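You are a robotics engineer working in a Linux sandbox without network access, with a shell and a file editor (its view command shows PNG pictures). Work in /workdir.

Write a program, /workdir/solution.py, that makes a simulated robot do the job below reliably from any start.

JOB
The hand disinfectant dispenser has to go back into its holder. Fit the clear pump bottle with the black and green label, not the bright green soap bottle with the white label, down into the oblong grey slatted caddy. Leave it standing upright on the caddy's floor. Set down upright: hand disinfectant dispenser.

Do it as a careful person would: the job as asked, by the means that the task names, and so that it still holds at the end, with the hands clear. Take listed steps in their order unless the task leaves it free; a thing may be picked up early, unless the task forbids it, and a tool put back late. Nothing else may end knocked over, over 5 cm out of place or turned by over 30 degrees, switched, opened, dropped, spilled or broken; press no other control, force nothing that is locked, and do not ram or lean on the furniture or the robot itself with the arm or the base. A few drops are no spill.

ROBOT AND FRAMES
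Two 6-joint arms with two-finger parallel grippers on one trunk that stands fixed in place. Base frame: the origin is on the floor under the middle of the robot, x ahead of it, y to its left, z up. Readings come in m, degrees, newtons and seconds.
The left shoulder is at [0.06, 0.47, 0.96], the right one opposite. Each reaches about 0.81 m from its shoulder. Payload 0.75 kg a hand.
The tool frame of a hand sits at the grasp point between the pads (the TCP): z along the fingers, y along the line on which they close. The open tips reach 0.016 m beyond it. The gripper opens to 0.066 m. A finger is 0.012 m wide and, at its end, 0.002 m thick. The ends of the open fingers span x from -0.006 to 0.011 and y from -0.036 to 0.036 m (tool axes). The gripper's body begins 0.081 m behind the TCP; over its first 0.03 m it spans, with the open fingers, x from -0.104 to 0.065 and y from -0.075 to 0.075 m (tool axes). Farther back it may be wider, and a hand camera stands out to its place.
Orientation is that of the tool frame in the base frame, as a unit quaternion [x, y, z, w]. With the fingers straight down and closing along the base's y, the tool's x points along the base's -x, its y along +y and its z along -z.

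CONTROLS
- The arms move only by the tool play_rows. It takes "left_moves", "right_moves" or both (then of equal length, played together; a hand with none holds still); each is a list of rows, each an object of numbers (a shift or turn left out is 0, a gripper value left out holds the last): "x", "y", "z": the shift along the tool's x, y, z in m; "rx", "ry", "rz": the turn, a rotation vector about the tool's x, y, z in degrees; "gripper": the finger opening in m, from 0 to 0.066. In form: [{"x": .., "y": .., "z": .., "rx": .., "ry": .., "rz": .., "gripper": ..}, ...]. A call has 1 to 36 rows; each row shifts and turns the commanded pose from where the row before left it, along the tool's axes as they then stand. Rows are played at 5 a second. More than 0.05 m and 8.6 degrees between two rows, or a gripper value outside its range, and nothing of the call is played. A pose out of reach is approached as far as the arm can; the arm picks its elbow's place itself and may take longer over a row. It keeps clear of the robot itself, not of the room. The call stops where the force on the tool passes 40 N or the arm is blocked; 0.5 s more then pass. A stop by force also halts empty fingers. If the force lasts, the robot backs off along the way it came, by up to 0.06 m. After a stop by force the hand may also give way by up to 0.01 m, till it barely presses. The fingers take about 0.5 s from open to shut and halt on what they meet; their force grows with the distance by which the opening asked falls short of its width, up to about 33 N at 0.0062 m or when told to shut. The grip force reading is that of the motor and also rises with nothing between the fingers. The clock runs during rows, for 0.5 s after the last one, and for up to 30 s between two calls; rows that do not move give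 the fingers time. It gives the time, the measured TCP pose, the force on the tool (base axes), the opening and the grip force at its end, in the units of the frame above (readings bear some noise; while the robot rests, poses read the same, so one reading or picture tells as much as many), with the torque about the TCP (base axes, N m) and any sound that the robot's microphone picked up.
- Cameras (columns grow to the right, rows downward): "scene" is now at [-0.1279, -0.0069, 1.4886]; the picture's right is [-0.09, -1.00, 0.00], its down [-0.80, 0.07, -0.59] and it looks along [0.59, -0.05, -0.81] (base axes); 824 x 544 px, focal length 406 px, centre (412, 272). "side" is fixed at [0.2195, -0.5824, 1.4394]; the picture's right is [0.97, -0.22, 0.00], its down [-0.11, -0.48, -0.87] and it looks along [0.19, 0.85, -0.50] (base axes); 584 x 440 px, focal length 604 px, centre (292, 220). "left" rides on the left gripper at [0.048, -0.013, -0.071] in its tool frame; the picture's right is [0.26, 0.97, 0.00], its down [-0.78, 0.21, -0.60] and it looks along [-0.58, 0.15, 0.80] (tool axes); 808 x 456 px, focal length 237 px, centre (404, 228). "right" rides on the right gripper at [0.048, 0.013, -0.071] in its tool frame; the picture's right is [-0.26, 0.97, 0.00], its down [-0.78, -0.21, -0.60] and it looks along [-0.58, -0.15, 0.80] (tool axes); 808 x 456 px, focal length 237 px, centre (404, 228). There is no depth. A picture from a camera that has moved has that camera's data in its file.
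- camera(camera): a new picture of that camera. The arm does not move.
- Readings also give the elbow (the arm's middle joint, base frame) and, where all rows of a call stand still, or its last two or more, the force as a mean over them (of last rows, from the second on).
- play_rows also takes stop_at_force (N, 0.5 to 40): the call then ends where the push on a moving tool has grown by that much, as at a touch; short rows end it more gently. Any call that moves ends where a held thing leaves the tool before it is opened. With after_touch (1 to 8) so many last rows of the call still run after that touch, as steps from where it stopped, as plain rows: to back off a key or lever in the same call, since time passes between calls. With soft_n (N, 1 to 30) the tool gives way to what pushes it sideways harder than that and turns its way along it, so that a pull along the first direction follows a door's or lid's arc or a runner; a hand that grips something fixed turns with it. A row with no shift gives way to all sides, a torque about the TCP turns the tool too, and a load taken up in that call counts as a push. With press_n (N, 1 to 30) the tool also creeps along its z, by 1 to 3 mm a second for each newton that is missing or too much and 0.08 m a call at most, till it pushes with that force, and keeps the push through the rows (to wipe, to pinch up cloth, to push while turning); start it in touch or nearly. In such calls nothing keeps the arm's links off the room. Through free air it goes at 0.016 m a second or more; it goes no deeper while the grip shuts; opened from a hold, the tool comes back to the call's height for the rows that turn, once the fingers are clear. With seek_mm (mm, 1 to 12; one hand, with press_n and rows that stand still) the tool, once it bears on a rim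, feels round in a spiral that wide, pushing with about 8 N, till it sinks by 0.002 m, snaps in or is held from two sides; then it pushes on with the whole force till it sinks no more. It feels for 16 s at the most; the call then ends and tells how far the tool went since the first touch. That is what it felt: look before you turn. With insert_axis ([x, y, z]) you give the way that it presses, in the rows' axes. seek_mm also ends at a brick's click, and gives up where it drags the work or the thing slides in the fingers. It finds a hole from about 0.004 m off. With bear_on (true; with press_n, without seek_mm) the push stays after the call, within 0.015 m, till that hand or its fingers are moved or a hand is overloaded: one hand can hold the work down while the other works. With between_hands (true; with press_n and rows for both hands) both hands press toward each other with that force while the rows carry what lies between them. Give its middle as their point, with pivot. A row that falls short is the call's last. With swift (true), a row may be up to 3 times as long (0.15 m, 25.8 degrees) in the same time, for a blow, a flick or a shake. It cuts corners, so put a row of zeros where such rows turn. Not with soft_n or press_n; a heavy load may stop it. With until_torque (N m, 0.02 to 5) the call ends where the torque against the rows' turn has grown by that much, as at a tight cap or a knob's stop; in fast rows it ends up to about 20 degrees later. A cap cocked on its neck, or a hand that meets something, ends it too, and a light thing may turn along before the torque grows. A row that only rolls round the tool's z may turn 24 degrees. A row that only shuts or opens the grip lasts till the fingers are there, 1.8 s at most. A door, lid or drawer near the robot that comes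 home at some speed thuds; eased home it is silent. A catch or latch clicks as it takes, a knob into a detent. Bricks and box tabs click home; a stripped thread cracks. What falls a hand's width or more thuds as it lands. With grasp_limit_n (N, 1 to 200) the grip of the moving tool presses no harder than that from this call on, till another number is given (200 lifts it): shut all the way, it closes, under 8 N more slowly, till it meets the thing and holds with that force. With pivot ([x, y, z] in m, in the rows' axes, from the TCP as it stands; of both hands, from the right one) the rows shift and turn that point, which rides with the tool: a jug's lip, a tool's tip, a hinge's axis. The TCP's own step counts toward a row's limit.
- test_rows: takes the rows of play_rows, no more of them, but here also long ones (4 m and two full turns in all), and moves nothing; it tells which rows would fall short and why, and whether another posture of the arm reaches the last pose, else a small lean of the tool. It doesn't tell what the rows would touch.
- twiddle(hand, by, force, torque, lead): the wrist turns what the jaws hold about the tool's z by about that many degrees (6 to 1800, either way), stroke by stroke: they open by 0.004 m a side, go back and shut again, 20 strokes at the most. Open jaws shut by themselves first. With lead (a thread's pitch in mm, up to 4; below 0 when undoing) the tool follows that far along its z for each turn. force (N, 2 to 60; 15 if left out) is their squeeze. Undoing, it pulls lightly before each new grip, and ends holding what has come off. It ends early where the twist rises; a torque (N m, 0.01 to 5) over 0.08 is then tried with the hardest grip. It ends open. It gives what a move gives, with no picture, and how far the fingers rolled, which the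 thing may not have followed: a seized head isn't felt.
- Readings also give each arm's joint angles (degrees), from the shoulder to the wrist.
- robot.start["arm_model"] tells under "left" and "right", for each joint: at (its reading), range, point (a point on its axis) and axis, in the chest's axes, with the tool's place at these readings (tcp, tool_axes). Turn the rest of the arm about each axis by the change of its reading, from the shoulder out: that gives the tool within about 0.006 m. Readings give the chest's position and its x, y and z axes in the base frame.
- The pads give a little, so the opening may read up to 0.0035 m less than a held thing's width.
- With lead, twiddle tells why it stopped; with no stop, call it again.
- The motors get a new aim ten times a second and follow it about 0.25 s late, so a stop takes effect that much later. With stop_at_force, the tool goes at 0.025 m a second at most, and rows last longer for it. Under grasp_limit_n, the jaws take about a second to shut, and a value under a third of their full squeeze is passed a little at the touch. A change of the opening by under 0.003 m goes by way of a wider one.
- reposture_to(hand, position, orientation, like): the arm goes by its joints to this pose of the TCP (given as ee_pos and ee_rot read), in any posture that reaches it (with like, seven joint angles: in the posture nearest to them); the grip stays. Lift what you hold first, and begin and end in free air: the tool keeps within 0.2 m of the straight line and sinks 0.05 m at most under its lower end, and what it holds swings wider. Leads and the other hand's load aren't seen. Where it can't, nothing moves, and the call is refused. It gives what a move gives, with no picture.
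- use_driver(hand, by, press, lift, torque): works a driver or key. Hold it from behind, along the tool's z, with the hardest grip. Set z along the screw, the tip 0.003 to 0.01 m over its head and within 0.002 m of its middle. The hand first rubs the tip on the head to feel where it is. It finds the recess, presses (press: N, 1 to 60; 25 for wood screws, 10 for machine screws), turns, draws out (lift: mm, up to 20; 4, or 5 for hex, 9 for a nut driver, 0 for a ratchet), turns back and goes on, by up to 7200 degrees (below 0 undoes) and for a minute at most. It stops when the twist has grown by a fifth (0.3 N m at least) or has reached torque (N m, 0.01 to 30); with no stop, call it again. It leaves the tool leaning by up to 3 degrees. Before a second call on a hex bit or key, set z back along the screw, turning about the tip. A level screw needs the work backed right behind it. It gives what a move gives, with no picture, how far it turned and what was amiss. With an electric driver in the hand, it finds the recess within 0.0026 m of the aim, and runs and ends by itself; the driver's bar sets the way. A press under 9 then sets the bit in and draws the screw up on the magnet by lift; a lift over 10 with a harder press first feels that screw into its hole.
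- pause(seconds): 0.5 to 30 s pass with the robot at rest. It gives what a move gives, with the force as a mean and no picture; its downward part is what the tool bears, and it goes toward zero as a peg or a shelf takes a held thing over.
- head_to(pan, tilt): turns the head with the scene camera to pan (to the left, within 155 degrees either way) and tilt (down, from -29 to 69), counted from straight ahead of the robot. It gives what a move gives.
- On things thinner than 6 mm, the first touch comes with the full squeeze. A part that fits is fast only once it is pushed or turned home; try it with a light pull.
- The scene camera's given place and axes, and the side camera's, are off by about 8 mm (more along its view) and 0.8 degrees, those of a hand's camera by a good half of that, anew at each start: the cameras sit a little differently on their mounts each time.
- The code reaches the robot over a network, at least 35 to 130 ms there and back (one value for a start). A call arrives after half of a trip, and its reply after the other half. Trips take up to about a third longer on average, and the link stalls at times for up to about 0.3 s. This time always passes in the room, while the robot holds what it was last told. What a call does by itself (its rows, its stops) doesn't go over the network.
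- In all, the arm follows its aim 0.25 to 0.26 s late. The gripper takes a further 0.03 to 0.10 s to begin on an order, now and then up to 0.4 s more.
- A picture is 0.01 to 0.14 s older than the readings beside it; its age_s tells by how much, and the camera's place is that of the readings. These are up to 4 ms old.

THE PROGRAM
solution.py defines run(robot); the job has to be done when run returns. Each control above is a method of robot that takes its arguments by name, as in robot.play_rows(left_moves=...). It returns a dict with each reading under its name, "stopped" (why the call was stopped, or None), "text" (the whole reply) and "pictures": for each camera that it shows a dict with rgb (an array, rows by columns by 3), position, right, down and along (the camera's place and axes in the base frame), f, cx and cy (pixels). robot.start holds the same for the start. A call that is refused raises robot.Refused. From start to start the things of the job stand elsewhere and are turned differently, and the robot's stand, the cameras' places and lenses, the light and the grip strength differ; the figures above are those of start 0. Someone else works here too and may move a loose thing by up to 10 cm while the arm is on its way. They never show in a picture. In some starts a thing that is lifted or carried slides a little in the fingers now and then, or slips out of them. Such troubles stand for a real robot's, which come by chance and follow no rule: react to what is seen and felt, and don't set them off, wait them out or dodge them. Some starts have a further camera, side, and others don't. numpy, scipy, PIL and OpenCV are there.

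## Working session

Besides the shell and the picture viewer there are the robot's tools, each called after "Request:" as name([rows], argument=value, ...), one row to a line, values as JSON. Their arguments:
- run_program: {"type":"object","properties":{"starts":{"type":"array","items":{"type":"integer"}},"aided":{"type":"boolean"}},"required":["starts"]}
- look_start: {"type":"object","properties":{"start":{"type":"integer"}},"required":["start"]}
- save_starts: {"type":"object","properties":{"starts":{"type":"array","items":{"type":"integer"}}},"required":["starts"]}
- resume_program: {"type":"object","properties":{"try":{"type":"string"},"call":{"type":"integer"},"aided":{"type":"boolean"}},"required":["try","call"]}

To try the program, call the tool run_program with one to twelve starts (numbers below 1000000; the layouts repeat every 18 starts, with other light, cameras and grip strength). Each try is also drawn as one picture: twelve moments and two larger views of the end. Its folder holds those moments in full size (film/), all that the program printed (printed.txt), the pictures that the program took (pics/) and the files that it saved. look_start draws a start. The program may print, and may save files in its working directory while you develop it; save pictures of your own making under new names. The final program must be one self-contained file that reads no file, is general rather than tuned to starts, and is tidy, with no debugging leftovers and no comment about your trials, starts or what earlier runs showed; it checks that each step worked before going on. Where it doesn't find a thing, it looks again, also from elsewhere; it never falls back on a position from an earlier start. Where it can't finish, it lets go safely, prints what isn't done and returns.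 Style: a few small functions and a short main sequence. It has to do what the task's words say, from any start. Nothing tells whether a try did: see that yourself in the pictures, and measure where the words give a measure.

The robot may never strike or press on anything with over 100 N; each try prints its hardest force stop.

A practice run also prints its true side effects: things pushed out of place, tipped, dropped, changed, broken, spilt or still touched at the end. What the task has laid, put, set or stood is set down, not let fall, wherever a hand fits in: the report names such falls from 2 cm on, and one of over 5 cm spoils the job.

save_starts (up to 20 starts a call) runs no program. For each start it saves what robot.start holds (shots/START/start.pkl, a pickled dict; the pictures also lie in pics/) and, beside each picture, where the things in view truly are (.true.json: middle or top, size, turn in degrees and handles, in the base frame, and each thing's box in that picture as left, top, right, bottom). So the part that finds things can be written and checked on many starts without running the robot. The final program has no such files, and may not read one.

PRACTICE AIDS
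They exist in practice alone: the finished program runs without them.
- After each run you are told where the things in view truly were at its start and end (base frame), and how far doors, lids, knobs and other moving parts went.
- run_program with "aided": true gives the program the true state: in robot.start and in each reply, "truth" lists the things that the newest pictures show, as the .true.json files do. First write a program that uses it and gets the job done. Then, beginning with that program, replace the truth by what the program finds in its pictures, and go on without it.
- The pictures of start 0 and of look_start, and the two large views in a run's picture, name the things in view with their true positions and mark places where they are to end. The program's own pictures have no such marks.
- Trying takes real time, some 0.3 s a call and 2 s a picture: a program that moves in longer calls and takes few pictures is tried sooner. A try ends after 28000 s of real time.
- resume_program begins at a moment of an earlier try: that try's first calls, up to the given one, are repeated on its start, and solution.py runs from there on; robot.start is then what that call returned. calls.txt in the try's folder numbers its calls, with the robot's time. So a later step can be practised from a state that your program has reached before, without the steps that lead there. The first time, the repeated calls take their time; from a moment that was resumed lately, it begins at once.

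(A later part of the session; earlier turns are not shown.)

```bash
cd /workdir; ls; wc -l core.py devtail.py; cat core.py
```

```text
aided.py
core.py
crops.py
data.py
devlog.py
devtail.py
hold.py
mont.py
motion.py
pics
reach.py
runs
shots
solution.py
start0
summ.py
t1.py
t2.py
t3.py
t4.py
t5.py
t6.py
t7.py
vis.py
  537 core.py
   54 devtail.py
  591 total
"""Stand the hand disinfectant dispenser upright in the grey caddy.

Things are found by fitting their outlines to the pictures. A pose is
[x, y, z, yaw, lean, lean] in metres and degrees, taken at the middle of the foot.
"""
from collections import namedtuple
from itertools import product

import cv2
import numpy as np
from scipy.ndimage import map_coordinates
from scipy.optimize import least_squares
from scipy.spatial.transform import Rotation, Slerp

UP = np.array([0.0, 0.0, 1.0])
COUNTER, CADDY_FLOOR, CADDY_RIM = 0.9, 0.907, 0.949
CARRY = CADDY_RIM + 0.043       # height of the carried bottle's foot
GRIP = 0.076                    # height of the grip over the bottle's foot
OPEN = 0.066
UPPER_ARM, FOREARM, HAND, REACH = 0.306, 0.3, 0.2, 0.595

Plan = namedtuple("Plan", "arm heading pitch spot end_heading into_caddy")


class Trouble(Exception):
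    """A step did not go as it should."""


# ---------------------------------------------------------------- shapes

def wrap(angle):
    return (angle + 180) % 360 - 180


def ahead(heading):
    return np.array([np.cos(np.radians(heading)), np.sin(np.radians(heading)), 0.0])


def facing(heading, pitch):
    """Tool orientation with the fingers pitched down and closing level."""
    return Rotation.from_euler("ZY", [heading, 90 + pitch], degrees=True)


def at_height(point, z):
    return np.array([point[0], point[1], z])


def axes_of(pose):
    return Rotation.from_euler("ZXY", pose[3:], degrees=True).as_matrix()


def to_base(points, pose):
    return points @ axes_of(pose).T + pose[:3]


def to_local(point, pose):
    return (point[:3] - pose[:3]) @ axes_of(pose)


def oval(a, b, z, power=2.0):
    turn = (np.arange(40) + 0.5) * np.pi / 20
    c, s = np.cos(turn), np.sin(turn)
    r = (abs(c) ** power + abs(s) ** power) ** (-1 / power)
    return np.stack([a * r * c, b * r * s, np.full(40, z)], -1)


def oblong(a, b, z, corner=0.018):
    points = oval(corner, corner, z)
    return points + np.sign(points) * [a - corner, b - corner, 0]


def bottle_shape():
    """The bottle's dark parts, each convex: the liquid and strips of the label."""
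    liquid = [oval(0.0345 * k, 0.023 * k, z, 2.8) for k, z in ((0.92, -0.001), (1, 0.016), (1, 0.048))]
    x = np.array([-0.032, -0.025, -0.012, 0.004, 0.018])
    y = -0.0235 * (1 - abs(x / 0.035) ** 2.8) ** (1 / 2.8)
    label = [np.array([[x[j] * k, y[j] * k, z] for j in (i, i + 1) for k, z in ((1, 0.04), (0.97, 0.096))])
             for i in range(4)]
    return [np.concatenate(liquid)] + label


BOTTLE = bottle_shape()
CADDY = [np.concatenate([oblong(0.1025, 0.051, 0.043), oblong(0.1, 0.049, 0.016), oblong(0.096, 0.047, 0)])]
FINGERTIPS = [np.array([[9, 33, 16], [-1, 33, 16], [9, 34, 16], [-6.6, 33, -12], [13, 33, -12], [15, 45.4, -12]])
              * [0.001, 0.001 * side, 0.001] for side in (1, -1)]


# ---------------------------------------------------------------- seeing

def sample(image, pixels):
    return map_coordinates(image, [pixels[..., 1], pixels[..., 0]], order=1, mode="nearest")


class View:
    """A picture with its camera."""

    def __init__(self, picture):
        self.rgb = cv2.GaussianBlur(np.asarray(picture["rgb"], np.float32), (0, 0), 0.8)
        self.position = np.array(picture["position"], float)
        self.axes = np.array([picture["right"], picture["down"], picture["along"]], float)
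        self.f, self.centre = picture["f"], np.array([picture["cx"], picture["cy"]]) - 0.5

    def project(self, points):
        local = (points - self.position) @ self.axes.T
        return self.centre + self.f * local[..., :2] / np.maximum(local[..., 2:], 0.01)

    def scale(self, pose):
        return self.f / np.linalg.norm(pose[:3] - self.position)

    def colours(self, points):
        return np.stack([sample(self.rgb[..., c], self.project(points)) for c in range(3)], -1)

    def balanced(self, near, radius):
        """Red, green and blue as shares of the counter's colour around a place."""
        around = np.concatenate([oval(r, r, 0) for r in (radius, 0.8 * radius)]) + near[:3]
        return np.moveaxis((self.rgb + 3) / (np.median(self.colours(around), 0) + 3), -1, 0)

    def darkness(self, near, radius=0.075):
        """High on black and on green, which the bottle is."""
        red, green, blue = self.balanced(near, radius)
        tone = np.minimum((red + blue) / 2, red + blue - green)
        return -np.log(np.maximum(tone, 0.33) + 0.25) / 0.35

    def greyness(self, near):
        """High where it is bluer than the beige counter, as the caddy is."""
        red, _, blue = self.balanced(near, 0.15)
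        return np.clip(np.log((blue + 0.05) / (red + 0.05)) / 0.12, 0, 1.2)


def look(robot, camera):
    return View(robot.camera(camera=camera)["pictures"][camera])


def outline(view, shape, pose, count=90):
    """Points of a shape that lie on its outline in a view, and their outward directions there."""
    pixels = [view.project(to_base(part, pose)).astype(np.float32) for part in shape]
    corners = [cv2.convexHull(p, returnPoints=False)[:, 0] for p in pixels]
    hulls = [p[c] for p, c in zip(pixels, corners)]
    gap = max(cv2.arcLength(hull, True) for hull in hulls) / count
    points, normals = [], []
    for part, corner, hull in zip(shape, corners, hulls):
        sides = np.roll(hull, -1, 0) - hull
        ends = np.r_[0, np.cumsum(np.linalg.norm(sides, axis=1))]
        for along in np.arange(gap / 2, ends[-1], gap):
            i = np.searchsorted(ends, along) - 1
            length = ends[i + 1] - ends[i]
            share, normal = (along - ends[i]) / length, np.array([sides[i, 1], -sides[i, 0]]) / length
            beside = tuple(map(float, hull[i] + share * sides[i] + 0.5 * normal))
            if all(cv2.pointPolygonTest(other, beside, False) < 0 for other in hulls):
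                points.append((1 - share) * part[corner[i]] + share * part[corner[(i + 1) % len(corner)]])
                normals.append(normal)
    return np.array(points), np.array(normals)


def contrast(image, pixels, steps):
    """How well an outline matches: 1 where all of it is a clear edge."""
    return np.clip(sample(image, pixels - steps) - sample(image, pixels + steps), -0.3, 1).mean(-1)


def best(scored):
    return max(scored, key=lambda item: item[0])


def search(view, image, shape, pose, radius, step=0.005, heights=(0,)):
    """Shift a shape over a grid; gives the best match and its pose."""
    points, normals = outline(view, shape, pose, 40)
    span = np.arange(-radius, radius + step / 2, step)
    shifts = np.array(list(product(span, span, heights)))
    pixels = view.project(to_base(points, pose) + shifts[:, None])
    matches = contrast(image, pixels, 0.9 * step * view.scale(pose) * normals)
    return matches.max(), pose + np.r_[shifts[matches.argmax()], 0, 0, 0]


def nearest_edges(image, pixels, normals, reach):
    """The strongest edge across the outline at each of its points, and how clear it is."""
    steps = np.arange(-reach, reach + 0.01, 0.25)
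    lines = pixels[:, None] + steps[:, None] * normals[:, None]
    slopes = sample(image, lines - normals[:, None]) - sample(image, lines + normals[:, None])
    peak = (slopes * (1 - 0.3 * (steps / reach) ** 2)).argmax(1)
    weights = np.clip(slopes[np.arange(len(peak)), peak] / 0.4, 0, 1) * (abs(steps[peak]) < reach - 0.3)
    return pixels + steps[peak, None] * normals, weights


def fit(view, image, shape, pose, spread, reaches=(0.008, 0.006, 0.004, 0.003, 0.003)):
    """Draw a shape's outline onto the edges near it; spread tells how unsure each number of the pose is."""
    first, moves = pose, np.diag(spread)[np.flatnonzero(spread)]
    change = np.zeros(len(moves))
    for reach in np.maximum(2.5, np.array(reaches) * view.scale(pose)):
        points, normals = outline(view, shape, pose)
        edges, weights = nearest_edges(image, view.project(to_base(points, pose)), normals, reach)

        def misfit(trial):
            off = ((view.project(to_base(points, first + trial @ moves)) - edges) * normals).sum(1)
            return np.r_[0.7 * weights * off / (1 + (3 * off / reach) ** 2) ** 0.375, trial]

        change = least_squares(misfit, change, method="lm").x
        pose = first + change @ moves
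    points, normals = outline(view, shape, pose)
    return contrast(image, view.project(to_base(points, pose)), max(1.5, 0.003 * view.scale(pose)) * normals), pose


def find_caddy(view):
    image = view.greyness(np.array([0.48, 0.0, COUNTER]))
    match, pose = best(search(view, image, CADDY, np.array([x, y, COUNTER, yaw, 0, 0]), 0.12, 0.008)
                       for x, y, yaw in product((0.36, 0.58), (-0.3, -0.06, 0.18), range(45, 136, 15)))
    if match < 0.5:
        return None
    return fit(view, view.greyness(pose), CADDY, pose, [0.02, 0.02, 0, 15, 0, 0])[1]


def find_bottle(view, caddy):
    """The upright bottle, on the counter or in the caddy."""
    image = view.darkness(np.array([0.45, 0.1, COUNTER]), 0.14)
    _, rough = best(search(view, image, BOTTLE, np.array([x, y, COUNTER, yaw, 0, 0]), 0.12, 0.008)
                    for x, y, yaw in product((0.34, 0.58), (-0.3, -0.06, 0.18, 0.42), range(0, 360, 45)))
    image = view.darkness(rough)
    foot = at_height(rough, CADDY_FLOOR if gap_to(caddy, rough) < 0 else COUNTER)
    guesses = [search(view, image, BOTTLE, np.r_[foot, yaw, 0, 0], 0.03)[1] for yaw in range(0, 360, 30)]
    match, pose = best(fit(view, image, BOTTLE, guess, [0.02, 0.02, 0, 40, 0, 0]) for guess in guesses)
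    return pose if match > 0.62 else None


def gap_to(caddy, point):
    """Level distance from the caddy's outline; below zero inside it."""
    beyond = abs(to_local(point, caddy)[:2]) - [0.103, 0.052]
    return np.linalg.norm(np.maximum(beyond, 0)) + min(beyond.max(), 0)


def is_bare(view, pose, a, b):
    """Whether an oval of a surface is all of one colour."""
    rings = [oval(a * k, b * k, 0, 3) for k in np.arange(0.1, 1.05, 0.1)]
    colours = view.colours(to_base(np.concatenate(rings), pose)) + 3
    return abs(np.log(colours / np.median(colours, 0))).max() < 0.42


def stands_in(caddy, bottle):
    return bool(np.all(abs(to_local(bottle, caddy)[:2]) < [0.055, 0.018]))


# ---------------------------------------------------------------- moving

class Arm:
    """One arm: keeps its commanded pose, its last readings and its camera's true place."""

    def __init__(self, robot, name):
        self.robot, self.name, self.reply = robot, name, robot.start
        self.side = 1 if name == "left" else -1
        self.shoulder = np.add(robot.start["chest position"], robot.start["arm_model"][name]["point"][1])
        self.aim, self.aim_turn = self.position(), self.turn()
        self.camera_error = (0, np.zeros(6))
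        self.held_width, self.hang = None, GRIP

    def position(self):
        return np.array(self.reply[self.name + "_ee_pos"])

    def turn(self):
        return Rotation.from_quat(self.reply[self.name + "_ee_rot"])

    def width(self):
        return self.reply[self.name + "_width"]

    def wrist(self, position, turn):
        return position - HAND * turn.apply(UP) - self.shoulder

    def ease(self, position, turn):
        """1 for a comfortable pose, less near the arm's limits, below 0 beyond them."""
        wrist = self.wrist(position, turn)
        span = np.linalg.norm(wrist)
        if not 0.18 < span < REACH:
            return -1
        rise = np.arcsin(wrist[2] / span) - np.arccos((span ** 2 + FOREARM ** 2 - UPPER_ARM ** 2) / (2 * span * FOREARM))
        forearm = np.cos(rise) * ahead(np.degrees(np.arctan2(wrist[1], wrist[0]))) + np.sin(rise) * UP
        bend = np.degrees(np.arccos(np.clip(forearm @ turn.apply(UP), -1, 1)))
        return min((REACH - span) / 0.04, (115 - bend) / 25, bend / 25, 1)

    def play(self, rows):
        for i in range(0, len(rows), 36):
            self.reply = self.robot.play_rows(**{self.name + "_moves": rows[i:i + 36]})
            if self.reply["stopped"]:
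                self.aim, self.aim_turn = self.position(), self.turn()
                raise Trouble(self.reply["stopped"])

    def row_to(self, position, turn):
        """The row that takes the commanded pose there, drawn in where the arm is too short."""
        wrist = self.wrist(position, turn)
        excess = 1 - np.sqrt(0.6 ** 2 - wrist[2] ** 2) / np.linalg.norm(wrist[:2])
        position = position - max(0, excess) * at_height(wrist, 0)
        back = self.aim_turn.inv()
        numbers = np.r_[back.apply(position - self.aim), (back * turn).as_rotvec(degrees=True)]
        self.aim, self.aim_turn = position, turn
        return dict(zip(("x", "y", "z", "rx", "ry", "rz"), numbers.tolist()))

    def move(self, position, turn=None, step=0.035):
        start, turn = self.aim, self.aim_turn if turn is None else turn
        angle = np.degrees((self.aim_turn.inv() * turn).magnitude())
        count = 1 + int(max(np.linalg.norm(position - start) / step, angle / 7))
        turns = Slerp([0, count], Rotation.concatenate([self.aim_turn, turn]))
        self.play([self.row_to(start + (position - start) * i / count, turns(i)) for i in range(1, count + 1)])

    def grip(self, opening):
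        self.play([{"gripper": opening}])

    def park(self):
        """Rise over the bottle's height and go aside, out of the head camera's view."""
        self.move(at_height(self.aim, max(self.aim[2], 1.15)))
        self.move(np.array([0.33, 0.55 * self.side, 1.2]), facing(0, 55))

    def calibrate(self, picture):
        """Tell from the open fingertips in a picture how far the hand's camera sits off its given place."""
        view = View(picture)
        image = view.darkness(self.position() + self.turn().apply([0.03, 0, 0.03]), 0.01)
        view.position = self.turn().inv().apply(view.position - self.position())
        view.axes = self.turn().inv().apply(view.axes)
        _, rough = search(view, image, FINGERTIPS, np.zeros(6), 0.014, 0.002, np.arange(-0.009, 0.01, 0.003))
        found = fit(view, image, FINGERTIPS, rough, [0.004, 0.004, 0.004, 0, 0, 0], (0.003, 0.002, 0.0015))
        self.camera_error = best([self.camera_error, found])

    def look(self):
        picture = self.robot.camera(camera=self.name)["pictures"][self.name]
        self.calibrate(picture)
        view = View(picture)
        view.position -= self.turn().apply(self.camera_error[1][:3])
        return view


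# ---------------------------------------------------------------- planning

def ease_at(arm, foot, heading, pitch, height):
    return arm.ease(at_height(foot, height + GRIP), facing(heading, pitch))


def grasps(arms, bottle, pitches, skews):
    """Ways to take the bottle across its narrow side, each with its merit."""
    for arm, end, pitch, skew in product(arms, (0, 180), pitches, skews):
        heading = wrap(bottle[3] + end + skew)
        ease = min(ease_at(arm, bottle[:3] - back * ahead(heading), heading, pitch, COUNTER + 0.03) for back in (0, 0.07))
        if ease > 0:
            yield ease - (35 - pitch) / 25 - abs(skew) / 12, arm, heading, pitch


def plans_into_caddy(arms, bottle, caddy, spots):
    for merit, arm, heading, pitch in grasps(arms, bottle, (35, 30), (0,)):
        for spot, slant in product(spots, (0, 5, 10, 15)):
            end_heading = caddy[3] - 90 - arm.side * (90 - slant)
            ease = ease_at(arm, spot, end_heading, pitch, CARRY)
            if ease > 0.1 and abs(end_heading - heading) < 170:
                cost = slant / 30 + 5 * np.linalg.norm(spot - spots[0])
                yield merit + min(ease, 0.7) - cost, Plan(arm, heading, pitch, spot, end_heading, True)


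def plans_via_counter(arms, view, bottle, caddy, spots):
    """Ways to stand the bottle on bare counter so that an arm can take it on into the caddy."""
    stops = [np.array([x, y, COUNTER]) for x in np.linspace(bottle[0], caddy[0] - 0.06, 3)
             for y in caddy[1] + np.arange(0.15, 0.46, 0.05)]
    stops = [stop for stop in stops if gap_to(caddy, stop) > 0.08 and is_bare(view, np.r_[stop, 0, 0, 0], 0.06, 0.06)]
    ways = list(grasps(arms, bottle, (35, 30, 25), (0, -10, 10, -20, 20)))
    for stop, end_heading in product(stops, range(-90, 91, 15)):
        onward = [merit for merit, _ in plans_into_caddy(arms, np.r_[stop, end_heading, 0, 0], caddy, spots)]
        for merit, arm, heading, pitch in ways if onward else ():
            ease = ease_at(arm, stop, end_heading, pitch, CARRY)
            if ease > 0 and abs(end_heading - heading) < 170:
                cost = np.linalg.norm(stop - bottle[:3]) + abs(end_heading - heading) / 500
                yield merit + ease + max(onward) - cost, Plan(arm, heading, pitch, stop, end_heading, False)


def choose_plan(arms, view, bottle, caddy):
    middle, *others = [to_base(np.array([along, 0, CADDY_FLOOR - COUNTER]), caddy) for along in (0, 0.012, -0.012, 0.025)]
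    in_sight = 0.008 * ahead(caddy[3] - 90)
    spots = [spot for spot in others if is_bare(view, np.r_[spot + in_sight, caddy[3:]], 0.048, 0.01)] + [middle]
    plans = list(plans_into_caddy(arms, bottle, caddy, spots)) or list(plans_via_counter(arms, view, bottle, caddy, spots))
    if not plans:
        raise Trouble("no arm reaches the bottle")
    return best(plans)[1]


# ---------------------------------------------------------------- the steps

def survey(robot):
    """Find the caddy and the bottle, looking in other directions if need be."""
    for pan, tilt in ((3, 45), (25, 50), (-20, 50)):
        robot.head_to(pan=pan, tilt=tilt)
        view = look(robot, "scene")
        caddy = find_caddy(view)
        bottle = None if caddy is None else find_bottle(view, caddy)
        if bottle is not None:
            return view, bottle, caddy
    raise Trouble("the caddy is not in sight" if caddy is None else "no upright bottle is in sight")


def sight_bottle(arm, expected, leeway):
    """The bottle's pose as the hand's camera sees it."""
    view = arm.look()
    image = view.darkness(expected)
    _, rough = search(view, image, BOTTLE, np.r_[expected[:4], 0, 0], leeway, heights=(-0.008, 0, 0.008))
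    match, pose = fit(view, image, BOTTLE, rough, [0.03, 0.03, 0.012, 8, 3, 2])
    if match < 0.5 or abs(pose[3] - expected[3]) > 22:
        raise Trouble("the bottle is not where it was seen")
    return pose


def pick(plan, bottle):
    """Close in on the bottle, looking again at each stage, and grip it."""
    arm, support, skew = plan.arm, bottle[2], plan.heading - bottle[3]

    def grip_point(back=0.0, up=0.0):
        return at_height(to_base(0.06 * UP, bottle), support + GRIP + up) - back * ahead(bottle[3] + skew)

    for back, up, pitch, leeway in ((0.1, 0.15, 60, 0.06), (0.085, 0.035, plan.pitch + 7, 0.035),
                                    (0.048, 0.015, plan.pitch + 3, 0.02)):
        for _ in range(3):
            arm.move(grip_point(back, up), facing(bottle[3] + skew, pitch))
            bottle = sight_bottle(arm, bottle, leeway)
            if up > 0.1 or abs((grip_point() - arm.position()) @ ahead(bottle[3] + skew + 90)) < back / 7:
                break
    arm.move(grip_point(-0.003), facing(bottle[3] + skew, plan.pitch), step=0.012)
    if arm.position()[2] < arm.aim[2] - 0.008:
        arm.move(arm.aim + 0.008 * UP)
    arm.grip(0)
    if not 0.041 < arm.width() < 0.059:
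        raise Trouble("the fingers did not close on the bottle's body")
    arm.held_width, arm.hang = arm.width(), arm.position()[2] - support
    return skew


def check_hold(arm):
    if arm.width() < min(arm.held_width, 0.0475) - 0.0025:
        raise Trouble("the bottle slid in the fingers")


def carry(plan, caddy, refuges):
    """Lift the bottle and take it over its spot, noting in refuges where it could be set down."""
    arm = plan.arm
    start, end = at_height(arm.aim, CARRY + arm.hang), at_height(plan.spot, CARRY + arm.hang)
    turns = Slerp([0, 1], Rotation.concatenate([arm.aim_turn, facing(plan.end_heading, plan.pitch)]))
    refuges.append((start, turns(0)))
    arm.move(start, step=0.018)
    check_hold(arm)
    shares = np.linspace(0, 1, 2 + int(np.linalg.norm(end - start) / 0.05))
    clear = [gap_to(caddy, start + share * (end - start)) > 0.05 for share in shares]
    for i in range(1, len(shares)):
        if i + 1 < len(shares) and clear[i + 1]:
            continue
        stage = start + shares[i] * (end - start), turns(shares[i])
        arm.move(*stage, step=0.02)
        if clear[i] or i + 1 == len(shares):
            refuges.append(stage)
        check_hold(arm)


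def centre_over_caddy(robot, plan, caddy, skew):
    """Shift the held bottle so that the head camera sees its foot over the spot in the caddy."""
    arm, view = plan.arm, look(robot, "scene")
    caddy_now = find_caddy(view)
    expected = np.r_[arm.position() - (arm.hang + 0.004) * UP, plan.end_heading - skew, 0, 0]
    image = view.darkness(expected)
    match, bottle = fit(view, image, BOTTLE, search(view, image, BOTTLE, expected, 0.055)[1], [0.02, 0.02, 0, 4, 2, 2])
    if caddy_now is None or match < 0.45:
        raise Trouble("the bottle is not seen over the caddy")
    shift = at_height(to_base(to_local(plan.spot, caddy), caddy_now) - bottle[:3], 0)
    arm.move(arm.aim + shift, facing(plan.end_heading + caddy_now[3] - caddy[3], plan.pitch), step=0.015)
    check_hold(arm)
    return np.linalg.norm(shift)


def lower_to_touch(arm):
    """Go down in short steps till the hand no longer follows."""
    while arm.position()[2] > COUNTER + 0.05:
        before = arm.position()[2]
        arm.move(arm.aim - 0.01 * UP, step=0.006)
        if before - arm.position()[2] < 0.005 and arm.position()[2] - arm.aim[2] > 0.008:
            return


def set_down(robot, plan, caddy, skew):
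    arm = plan.arm
    if plan.into_caddy and not any(centre_over_caddy(robot, plan, caddy, skew) < 0.007 for _ in range(4)):
        raise Trouble("the bottle does not come over the caddy")
    arm.move(arm.aim - 0.035 * UP, step=0.01)
    lower_to_touch(arm)
    if arm.position()[2] - arm.hang > plan.spot[2] + 0.03:
        raise Trouble("the bottle stopped short of the floor")


def put_back(arm, refuge):
    """Stand a badly held bottle on the last safe place of its way."""
    position, turn = refuge
    arm.move(at_height(position, arm.aim[2]), turn, step=0.015)
    lower_to_touch(arm)


def let_go(arm):
    """Open and back away under the pump's nozzle, then park."""
    holding = arm.held_width and arm.width() > 0.005
    if holding:
        arm.move(at_height(arm.aim, arm.position()[2] - 0.004))
    arm.grip(OPEN)
    arm.held_width = None
    if holding and arm.position()[2] > CADDY_FLOOR + 0.105:
        arm.move(at_height(arm.aim, CADDY_FLOOR + 0.085), step=0.01)
    back = -at_height(arm.aim_turn.apply(UP), 0)
    arm.move(arm.aim + 0.012 * UP)
    arm.move(arm.aim + 0.1 * back + 0.03 * UP, step=0.015)
    arm.park()


def transfer(robot, plan, bottle, caddy):
    """Carry out a plan; tells whether the bottle was set down in the caddy."""
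    arm, refuges, done = plan.arm, [], False
    try:
        skew = pick(plan, bottle)
        carry(plan, caddy, refuges)
        set_down(robot, plan, caddy, skew)
        done = plan.into_caddy
    except Trouble as trouble:
        print("Starting over:", trouble)
        if arm.held_width and arm.width() > 0.005:
            put_back(arm, refuges[-1])
    let_go(arm)
    return done


def run(robot):
    arms = [Arm(robot, name) for name in ("left", "right")]
    placed = False
    try:
        for arm in arms:
            arm.calibrate(robot.start["pictures"][arm.name])
            arm.park()
        for _ in range(9):
            view, bottle, caddy = survey(robot)
            if placed and stands_in(caddy, bottle):
                print("The dispenser stands in the caddy.")
                return
            placed = transfer(robot, choose_plan(arms, view, bottle, caddy), bottle, caddy)
        print("Not done: the dispenser was not seen standing in the caddy.")
    except Trouble as trouble:
        print("Not done: the dispenser is not in the caddy, as", trouble)
```

```bash
cd /workdir; cat devtail.py; cat data.py; cat mont.py; cat summ.py; ls runs
```

```text
import pickle as _pickle, inspect as _inspect, builtins as _b, time as _time
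np.set_printoptions(suppress=True,linewidth=200,precision=3)
_f=None
def _say(*a):
    if _f: _b.print(*a,file=_f,flush=True)
def print(*a): _say('PRINT',*a); _b.print(*[str(x)[:70] for x in a])
class _Spy:
    def __init__(s,r):
        s._r=r; s.start=r.start; s.Refused=r.Refused; s.truth={}; s.log=[]; s.state={}
        s._note('start',{},r.start)
    def _note(s,name,kw,rep):
        t=rep.get('truth') or []
        for t in (t if isinstance(t,list) else t.get('things',[])): s.truth[t['name']+('_top' if 'top' in t else '')]=t
        s.state={**s.state,**{k:v for k,v in rep.items() if k not in('pictures','truth','text','arm_model')}}
        s.n=s.__dict__.get('n',-1)+1
        tag=next((f.function for f in _inspect.stack(0) if f.function not in('_note','<lambda>','look','play','move','grip','w','__init__','views')),'')
        if name=='play_rows':
            h='left' if 'left_moves' in kw else 'right'; a=_arms.get(h)
            _say(s.n,f"{rep['time_s']}s",h[0],tag,np.array(rep[h+'_ee_pos']),'err',((np.array(rep[h+'_ee_pos'])-a.aim)*1000).round(),'F',np.round(rep[h+'_force']),'w',rep[h+'_width'])
        if rep.get('stopped'): _say('STOP',rep['stopped'])
        for l in rep['text'].split('\n'):
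            if 'sound' in l or 'heard' in l: _say('SOUND',l)
        if name=='camera':
            s.log.append(dict(tag=tag,cam=kw['camera'],pic=rep['pictures'][kw['camera']],truth=dict(s.truth),state=s.state))
            b=s.truth.get('hand disinfectant bottle'); c=s.truth.get('sink caddy')
            _say(s.n,'  PIC',len(s.log)-1,kw['camera'],tag,*(('true',b['centre'],b['yaw'],b['tilt']) if b else ()),*(('caddy',c['centre'][:2],c['yaw']) if c else ()))
        return rep
    def __getattr__(s,n):
        return lambda **kw: s._note(n,kw,getattr(s._r,n)(**kw))
_arms={}
def _trace(name,show):
    f=globals()[name]
    def w(*a,**k):
        r=f(*a,**k); show(a,r); return r
    globals()[name]=w
_run=run
def run(robot):
    global _f
    _f=open('say.txt','w'); R=_Spy(robot)
    init=Arm.__init__
    def i2(s,r,n): init(s,r,n); _arms[n]=s
    Arm.__init__=i2
    def onfit(a,r):
        k='bottle' if a[2] is BOTTLE else 'caddy' if a[2] is CADDY else 'tips' if a[2] is FINGERTIPS else 'other'
        if R.log: R.log[-1].setdefault('fits',[]).append((k,r[0],r[1],a[0].position.copy()))
        if k=='bottle' and R.log[-1]['tag']!='survey': _say('     fit',round(r[0],2),r[1])
    _trace('fit',onfit)
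    _trace('find_bottle',lambda a,r:_say('     bottle',r,round(max([f[1] for f in R.log[-1]['fits'] if f[0]=='bottle'],default=0),2)))
    _trace('find_caddy',lambda a,r:_say('     caddy',r))
    _trace('choose_plan',lambda a,r:_say('PLAN',r.arm.name,*[np.round(x,3) for x in r[1:]]))
    try: _run(R)
    finally: _pickle.dump(R.log,open('log.pkl','wb'))
import pickle,glob,numpy as np
np.set_printoptions(suppress=True,linewidth=200,precision=3)
def load(pat,tags=None,cam=None):
    for d in sorted(glob.glob(f'runs/{pat}*'),key=lambda s:(s.split('_')[0],int(s.split('start')[1].split('_')[0]))):
        try: L=pickle.load(open(d+'/log.pkl','rb'))
        except Exception: continue
        for i,e in enumerate(L):
            if (tags is None or e['tag'] in tags) and (cam is None or (e['cam']=='scene')==(cam=='scene')):
                e['id']=f"{d[5:].replace('_start','/')}#{i}"; yield e
def tb(e):
    b=e['truth']['hand disinfectant bottle']; top=np.array(e['truth']['disinfectant pump']['handles'][0]); c=np.array(b['centre'])
    if b['tilt']==0: return np.array([*c[:2],b['foot_top_z'][0],b['yaw']])
    return np.array([*(c-(top-c)*0.074/0.099),b['yaw']])
def tc(e):
    c=e['truth']['sink caddy_top']; return np.array([*c['top'][:2],0.9,c['yaw']])
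import sys
from PIL import Image
def mont(fs,out,cols=2,scale=1.0,crop=None):
    ims=[Image.open(f) if isinstance(f,str) else f for f in fs]
    if crop: ims=[i.crop(crop) for i in ims]
    ims=[i.resize((int(i.width*scale),int(i.height*scale)),Image.LANCZOS) for i in ims]
    w=max(i.width for i in ims);h=max(i.height for i in ims)
    W=Image.new('RGB',(w*cols,h*((len(ims)+cols-1)//cols)))
    for k,i in enumerate(ims): W.paste(i,((k%cols)*w,(k//cols)*h))
    W.save(out)
import json,glob,pickle,sys,os
def truth(s):
    T={}
    for f in glob.glob(f'shots/{s}/pics/*.true.json'):
        for t in json.load(open(f))['things']:
            T[t['name']+('_top' if 'top' in t else '')]=t
    return T
if __name__=='__main__':
  for s in sorted(map(int,os.listdir('shots'))):
    T=truth(s); d=pickle.load(open(f'shots/{s}/start.pkl','rb'))
    print('==',s,d['left_ee_pos'],d['right_ee_pos'],d['head pan, tilt'],d['chest position'],list(d['pictures']),[round(v['f']) for v in d['pictures'].values()])
    for k,t in sorted(T.items()): print('   ',k,t.get('centre',t.get('top')),t.get('size'),t.get('yaw'),t.get('foot_top_z'),t.get('handles',''))
002_start0
002_start4
003_start1
003_start12
003_start15
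003_start16
003_start17
003_start2
003_start3
003_start5
003_start6
003_start7
003_start8
003_start9
```

Request:
run_program(starts=[0,2,3,5,7,9], aided=true)

```text
start 0: the program crashed; ended at 10 s after 6 calls; force stops 0; side effects: none; picture: runs/004_start0/film.png
truly, at the start (base frame, m): hand disinfectant bottle middle [0.415, 0.161, 0.974], turned 74.0 degrees; sink caddy top [0.51, -0.03, 0.907], turned -90.0 degrees; disinfectant pump middle [0.418, 0.153, 1.065], slid to -0.0 (shut 0.0, open 0.009); steel wool tuft middle [0.508, -0.094, 0.915], turned -90.0 degrees; sink caddy middle [0.51, -0.03, 0.926], turned -90.0 degrees; drip tray middle [0.51, -0.03, 0.908], turned -90.0 degrees; dish brush middle [0.59, 0.47, 0.92], turned -90.0 degrees
truly, at the end (base frame, m): hand disinfectant bottle middle [0.415, 0.161, 0.974], turned 74.0 degrees; sink caddy top [0.51, -0.03, 0.907], turned -90.0 degrees; sink plug middle [0.41, -0.55, 0.913], turned -90.0 degrees; dish brush middle [0.59, 0.47, 0.92], turned -90.0 degrees; sink plug middle [0.41, -0.85, 0.913], turned -90.0 degrees; disinfectant pump middle [0.418, 0.153, 1.065], slid to -0.0 (shut 0.0, open 0.009); mug middle [0.66, 0.68, 0.947], turned -120.0 degrees
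truly, parts that move: disinfectant pump slides from 0 (shut) to 9 (open) mm: -0 at the start, -0 to -0 on the way, -0 at the end
Traceback (most recent call last):
  File "solution.py", line 590, in run
    try: _run(R)
         ~~~~^^^
  File "solution.py", line 534, in run
    placed = transfer(robot, choose_plan(arms, view, bottle, caddy), bottle, caddy)
                             ~~~~~~~~~~~^^^^^^^^^^^^^^^^^^^^^^^^^^^
  File "solution.py", line 573, in w
    r=f(*a,**k); show(a,r); return r
                 ~~~~^^^^^
  File "solution.py", line 589, in <lambda>
    _trace('choose_plan',lambda a,r:_say('PLAN',r.arm.name,*[np.round(x,3) for x in r[1:]]))
                                                             ~~~~~~~~^^^^^
numpy._core._exceptions._UFuncOutputCastingError: Cannot cast ufunc 'multiply' output from dtype('float64') to dtype('bool') with casting rule 'same_kind'

start 2: the program crashed; ended at 10 s after 6 calls; force stops 0; side effects: none; picture: runs/004_start2/film.png
truly, at the start (base frame, m): hand disinfectant bottle middle [0.451, 0.117, 0.974], turned 38.0 degrees; sink caddy top [0.46, -0.08, 0.907], turned -90.0 degrees; disinfectant pump middle [0.449, 0.109, 1.065], slid to -0.0 (shut 0.0, open 0.009); steel wool tuft middle [0.458, -0.145, 0.915], turned -90.0 degrees; sink caddy middle [0.46, -0.08, 0.926], turned -90.0 degrees; drip tray middle [0.46, -0.08, 0.908], turned -90.0 degrees; dish brush middle [0.54, 0.42, 0.92], turned -90.0 degrees; store cupboard drawer middle [0.55, -0.092, 0.777], slid to 0.0 (shut 0.0, open 0.595); dish cloth middle [0.711, 0.119, 0.914], its own corners [[0.672, 0.15, 0.901], [0.628, 0.075, 0.902], [0.794, 0.048, 0.901], [0.803, 0.218, 0.904]], 29% lying open
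truly, at the end (base frame, m): hand disinfectant bottle middle [0.451, 0.117, 0.974], turned 38.0 degrees; sink caddy top [0.46, -0.08, 0.907], turned -90.0 degrees; sink plug middle [0.36, -0.6, 0.913], turned -90.0 degrees; dish brush middle [0.54, 0.42, 0.92], turned -90.0 degrees; mug middle [0.61, 0.63, 0.947], turned -120.0 degrees; teaspoon middle [0.57, 0.79, 0.907], turned -80.0 degrees
truly, parts that move: disinfectant pump slides from 0 (shut) to 9 (open) mm: -0 at the start, -0 to -0 on the way, -0 at the end; store cupboard drawer slides from 0 (shut) to 595 (open) mm: 0 at the start, 0 to 0 on the way, 0 at the end
Traceback (most recent call last):
  File "solution.py", line 590, in run
    try: _run(R)
         ~~~~^^^
  File "solution.py", line 534, in run
    placed = transfer(robot, choose_plan(arms, view, bottle, caddy), bottle, caddy)
                             ~~~~~~~~~~~^^^^^^^^^^^^^^^^^^^^^^^^^^^
  File "solution.py", line 573, in w
    r=f(*a,**k); show(a,r); return r
                 ~~~~^^^^^
  File "solution.py", line 589, in <lambda>
    _trace('choose_plan',lambda a,r:_say('PLAN',r.arm.name,*[np.round(x,3) for x in r[1:]]))
                                                             ~~~~~~~~^^^^^
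numpy._core._exceptions._UFuncOutputCastingError: Cannot cast ufunc 'multiply' output from dtype('float64') to dtype('bool') with casting rule 'same_kind'

start 3: the program crashed; ended at 9 s after 6 calls; force stops 0; side effects: none; picture: runs/004_start3/film.png
truly, at the start (base frame, m): hand disinfectant bottle middle [0.537, 0.083, 0.974], turned 44.0 degrees; sink caddy top [0.51, -0.13, 0.907], turned -90.0 degrees; sink caddy middle [0.51, -0.13, 0.926], turned -90.0 degrees; drip tray middle [0.51, -0.13, 0.908], turned -90.0 degrees; steel wool tuft middle [0.508, -0.195, 0.915], turned -90.0 degrees; disinfectant pump middle [0.535, 0.074, 1.065], slid to -0.0 (shut 0.0, open 0.009); teaspoon middle [0.62, 0.74, 0.907], turned -80.0 degrees; mug middle [0.66, 0.58, 0.947], turned -120.0 degrees; measuring jug middle [0.665, 0.95, 0.972], turned -70.0 degrees
truly, at the end (base frame, m): hand disinfectant bottle middle [0.537, 0.083, 0.974], turned 44.0 degrees; sink caddy top [0.51, -0.13, 0.907], turned -90.0 degrees; sink plug middle [0.41, -0.65, 0.913], turned -90.0 degrees; mug middle [0.66, 0.58, 0.947], turned -120.0 degrees; dish brush middle [0.59, 0.37, 0.92], turned -90.0 degrees; teaspoon middle [0.62, 0.74, 0.907], turned -80.0 degrees
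truly, parts that move: disinfectant pump slides from 0 (shut) to 9 (open) mm: -0 at the start, -0 to -0 on the way, -0 at the end
Traceback (most recent call last):
  File "solution.py", line 590, in run
    try: _run(R)
         ~~~~^^^
  File "solution.py", line 534, in run
    placed = transfer(robot, choose_plan(arms, view, bottle, caddy), bottle, caddy)
                             ~~~~~~~~~~~^^^^^^^^^^^^^^^^^^^^^^^^^^^
  File "solution.py", line 573, in w
    r=f(*a,**k); show(a,r); return r
                 ~~~~^^^^^
  File "solution.py", line 589, in <lambda>
    _trace('choose_plan',lambda a,r:_say('PLAN',r.arm.name,*[np.round(x,3) for x in r[1:]]))
                                                             ~~~~~~~~^^^^^
numpy._core._exceptions._UFuncOutputCastingError: Cannot cast ufunc 'multiply' output from dtype('float64') to dtype('bool') with casting rule 'same_kind'

start 5: the program crashed; ended at 10 s after 6 calls; force stops 0; side effects: none; picture: runs/004_start5/film.png
truly, at the start (base frame, m): hand disinfectant bottle middle [0.321, 0.233, 0.974], turned -4.0 degrees; sink caddy top [0.46, -0.08, 0.907], turned -90.0 degrees; disinfectant pump middle [0.314, 0.229, 1.065], slid to -0.0 (shut 0.0, open 0.009); sink caddy middle [0.46, -0.08, 0.926], turned -90.0 degrees; drip tray middle [0.46, -0.08, 0.908], turned -90.0 degrees; steel wool tuft middle [0.458, -0.144, 0.915], turned -90.0 degrees; dish brush middle [0.54, 0.42, 0.92], turned -90.0 degrees; store cupboard drawer middle [0.55, -0.092, 0.777], slid to 0.0 (shut 0.0, open 0.595); dish cloth middle [0.711, 0.119, 0.914], its own corners [[0.672, 0.15, 0.901], [0.628, 0.075, 0.902], [0.794, 0.048, 0.901], [0.803, 0.218, 0.904]], 29% lying open
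truly, at the end (base frame, m): hand disinfectant bottle middle [0.321, 0.233, 0.974], turned -4.0 degrees; sink caddy top [0.46, -0.08, 0.907], turned -90.0 degrees; sink plug middle [0.36, -0.6, 0.913], turned -90.0 degrees; disinfectant pump middle [0.314, 0.229, 1.065], slid to -0.0 (shut 0.0, open 0.009); dish brush middle [0.54, 0.42, 0.92], turned -90.0 degrees; mug middle [0.61, 0.63, 0.947], turned -120.0 degrees; teaspoon middle [0.57, 0.79, 0.907], turned -80.0 degrees
truly, parts that move: disinfectant pump slides from 0 (shut) to 9 (open) mm: -0 at the start, -0 to -0 on the way, -0 at the end; store cupboard drawer slides from 0 (shut) to 595 (open) mm: 0 at the start, 0 to 0 on the way, 0 at the end
Traceback (most recent call last):
  File "solution.py", line 590, in run
    try: _run(R)
         ~~~~^^^
  File "solution.py", line 534, in run
    placed = transfer(robot, choose_plan(arms, view, bottle, caddy), bottle, caddy)
                             ~~~~~~~~~~~^^^^^^^^^^^^^^^^^^^^^^^^^^^
  File "solution.py", line 573, in w
    r=f(*a,**k); show(a,r); return r
                 ~~~~^^^^^
  File "solution.py", line 589, in <lambda>
    _trace('choose_plan',lambda a,r:_say('PLAN',r.arm.name,*[np.round(x,3) for x in r[1:]]))
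                                                             ~~~~~~~~^^^^^
numpy._core._exceptions._UFuncOutputCastingError: Cannot cast ufunc 'multiply' output from dtype('float64') to dtype('bool') with casting rule 'same_kind'

start 7: the program crashed; ended at 9 s after 6 calls; force stops 0; side effects: none; picture: runs/004_start7/film.png
truly, at the start (base frame, m): hand disinfectant bottle middle [0.508, 0.291, 0.974], turned 30.0 degrees; sink caddy top [0.51, -0.03, 0.907], turned -90.0 degrees; disinfectant pump middle [0.504, 0.283, 1.065], slid to -0.0 (shut 0.0, open 0.009); steel wool tuft middle [0.508, -0.094, 0.915], turned -90.0 degrees; sink caddy middle [0.51, -0.03, 0.926], turned -90.0 degrees; drip tray middle [0.51, -0.03, 0.908], turned -90.0 degrees
truly, at the end (base frame, m): hand disinfectant bottle middle [0.508, 0.291, 0.974], turned 30.0 degrees; sink caddy top [0.51, -0.03, 0.907], turned -90.0 degrees; sink plug middle [0.41, -0.55, 0.913], turned -90.0 degrees; disinfectant pump middle [0.504, 0.283, 1.065], slid to -0.0 (shut 0.0, open 0.009); dish brush middle [0.59, 0.47, 0.92], turned -90.0 degrees; sink plug middle [0.41, -0.85, 0.913], turned -90.0 degrees
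truly, parts that move: disinfectant pump slides from 0 (shut) to 9 (open) mm: -0 at the start, -0 to -0 on the way, -0 at the end
Traceback (most recent call last):
  File "solution.py", line 590, in run
    try: _run(R)
         ~~~~^^^
  File "solution.py", line 534, in run
    placed = transfer(robot, choose_plan(arms, view, bottle, caddy), bottle, caddy)
                             ~~~~~~~~~~~^^^^^^^^^^^^^^^^^^^^^^^^^^^
  File "solution.py", line 573, in w
    r=f(*a,**k); show(a,r); return r
                 ~~~~^^^^^
  File "solution.py", line 589, in <lambda>
    _trace('choose_plan',lambda a,r:_say('PLAN',r.arm.name,*[np.round(x,3) for x in r[1:]]))
                                                             ~~~~~~~~^^^^^
numpy._core._exceptions._UFuncOutputCastingError: Cannot cast ufunc 'multiply' output from dtype('float64') to dtype('bool') with casting rule 'same_kind'

start 9: the program crashed; ended at 10 s after 6 calls; force stops 0; side effects: none; picture: runs/004_start9/film.png
truly, at the start (base frame, m): hand disinfectant bottle middle [0.365, 0.072, 0.974], turned -172.0 degrees; sink caddy top [0.46, -0.13, 0.907], turned -90.0 degrees; disinfectant pump middle [0.371, 0.078, 1.065], slid to -0.0 (shut 0.0, open 0.009); steel wool tuft middle [0.458, -0.195, 0.915], turned -90.0 degrees; sink caddy middle [0.46, -0.13, 0.926], turned -90.0 degrees; drip tray middle [0.46, -0.13, 0.908], turned -90.0 degrees; dish brush middle [0.54, 0.37, 0.92], turned -90.0 degrees; store cupboard drawer middle [0.55, -0.142, 0.777], slid to 0.0 (shut 0.0, open 0.595)
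truly, at the end (base frame, m): hand disinfectant bottle middle [0.365, 0.072, 0.974], turned -172.0 degrees; sink caddy top [0.46, -0.13, 0.907], turned -90.0 degrees; sink plug middle [0.36, -0.65, 0.913], turned -90.0 degrees; mug middle [0.61, 0.58, 0.947], turned -120.0 degrees; dish brush middle [0.54, 0.37, 0.92], turned -90.0 degrees; teaspoon middle [0.57, 0.74, 0.907], turned -80.0 degrees
truly, parts that move: disinfectant pump slides from 0 (shut) to 9 (open) mm: -0 at the start, -0 to -0 on the way, -0 at the end; store cupboard drawer slides from 0 (shut) to 595 (open) mm: 0 at the start, 0 to 0 on the way, 0 at the end
Traceback (most recent call last):
  File "solution.py", line 590, in run
    try: _run(R)
         ~~~~^^^
  File "solution.py", line 534, in run
    placed = transfer(robot, choose_plan(arms, view, bottle, caddy), bottle, caddy)
                             ~~~~~~~~~~~^^^^^^^^^^^^^^^^^^^^^^^^^^^
  File "solution.py", line 573, in w
    r=f(*a,**k); show(a,r); return r
                 ~~~~^^^^^
  File "solution.py", line 589, in <lambda>
    _trace('choose_plan',lambda a,r:_say('PLAN',r.arm.name,*[np.round(x,3) for x in r[1:]]))
                                                             ~~~~~~~~^^^^^
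numpy._core._exceptions._UFuncOutputCastingError: Cannot cast ufunc 'multiply' output from dtype('float64') to dtype('bool') with casting rule 'same_kind'
```

```bash
cd /workdir; sed -i 's/np.round(x,3) for x in r\[1:\]/np.round(np.array(x,float),3) for x in r[1:]/' devtail.py; cat core.py devtail.py > solution.py
```

```text
(no output)
```

Request:
run_program(starts=[3], aided=true)

```text
start 3: the program ran to its end; ended at 80 s after 62 calls; force stops 0; side effects: none; picture: runs/005_start3/film.png
truly, at the start (base frame, m): hand disinfectant bottle middle [0.537, 0.083, 0.974], turned 44.0 degrees; sink caddy top [0.51, -0.13, 0.907], turned -90.0 degrees; sink caddy middle [0.51, -0.13, 0.926], turned -90.0 degrees; drip tray middle [0.51, -0.13, 0.908], turned -90.0 degrees; steel wool tuft middle [0.508, -0.195, 0.915], turned -90.0 degrees; disinfectant pump middle [0.535, 0.074, 1.065], slid to -0.0 (shut 0.0, open 0.009); teaspoon middle [0.62, 0.74, 0.907], turned -80.0 degrees; mug middle [0.66, 0.58, 0.947], turned -120.0 degrees; measuring jug middle [0.665, 0.95, 0.972], turned -70.0 degrees
truly, at the end (base frame, m): hand disinfectant bottle middle [0.512, -0.124, 0.981], turned 89.0 degrees; sink caddy top [0.51, -0.135, 0.907], turned -90.0 degrees; sink plug middle [0.41, -0.65, 0.913], turned -90.0 degrees; mug middle [0.66, 0.58, 0.947], turned -120.0 degrees; dish brush middle [0.59, 0.37, 0.92], turned -90.0 degrees; teaspoon middle [0.62, 0.74, 0.907], turned -80.0 degrees
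truly, parts that move: disinfectant pump slides from 0 (shut) to 9 (open) mm: -0 at the start, -0 to -0 on the way, -0 at the end; store cupboard drawer slides from 0 (shut) to 595 (open) mm: 0 at the start, 0 to 0 on the way, 0 at the end; pan cupboard drawer slides from 0 (shut) to 595 (open) mm: 0 at the start, 0 to 0 on the way, 0 at the end
Starting over: the bottle slid in the fingers
The dispenser stands in the caddy.
```

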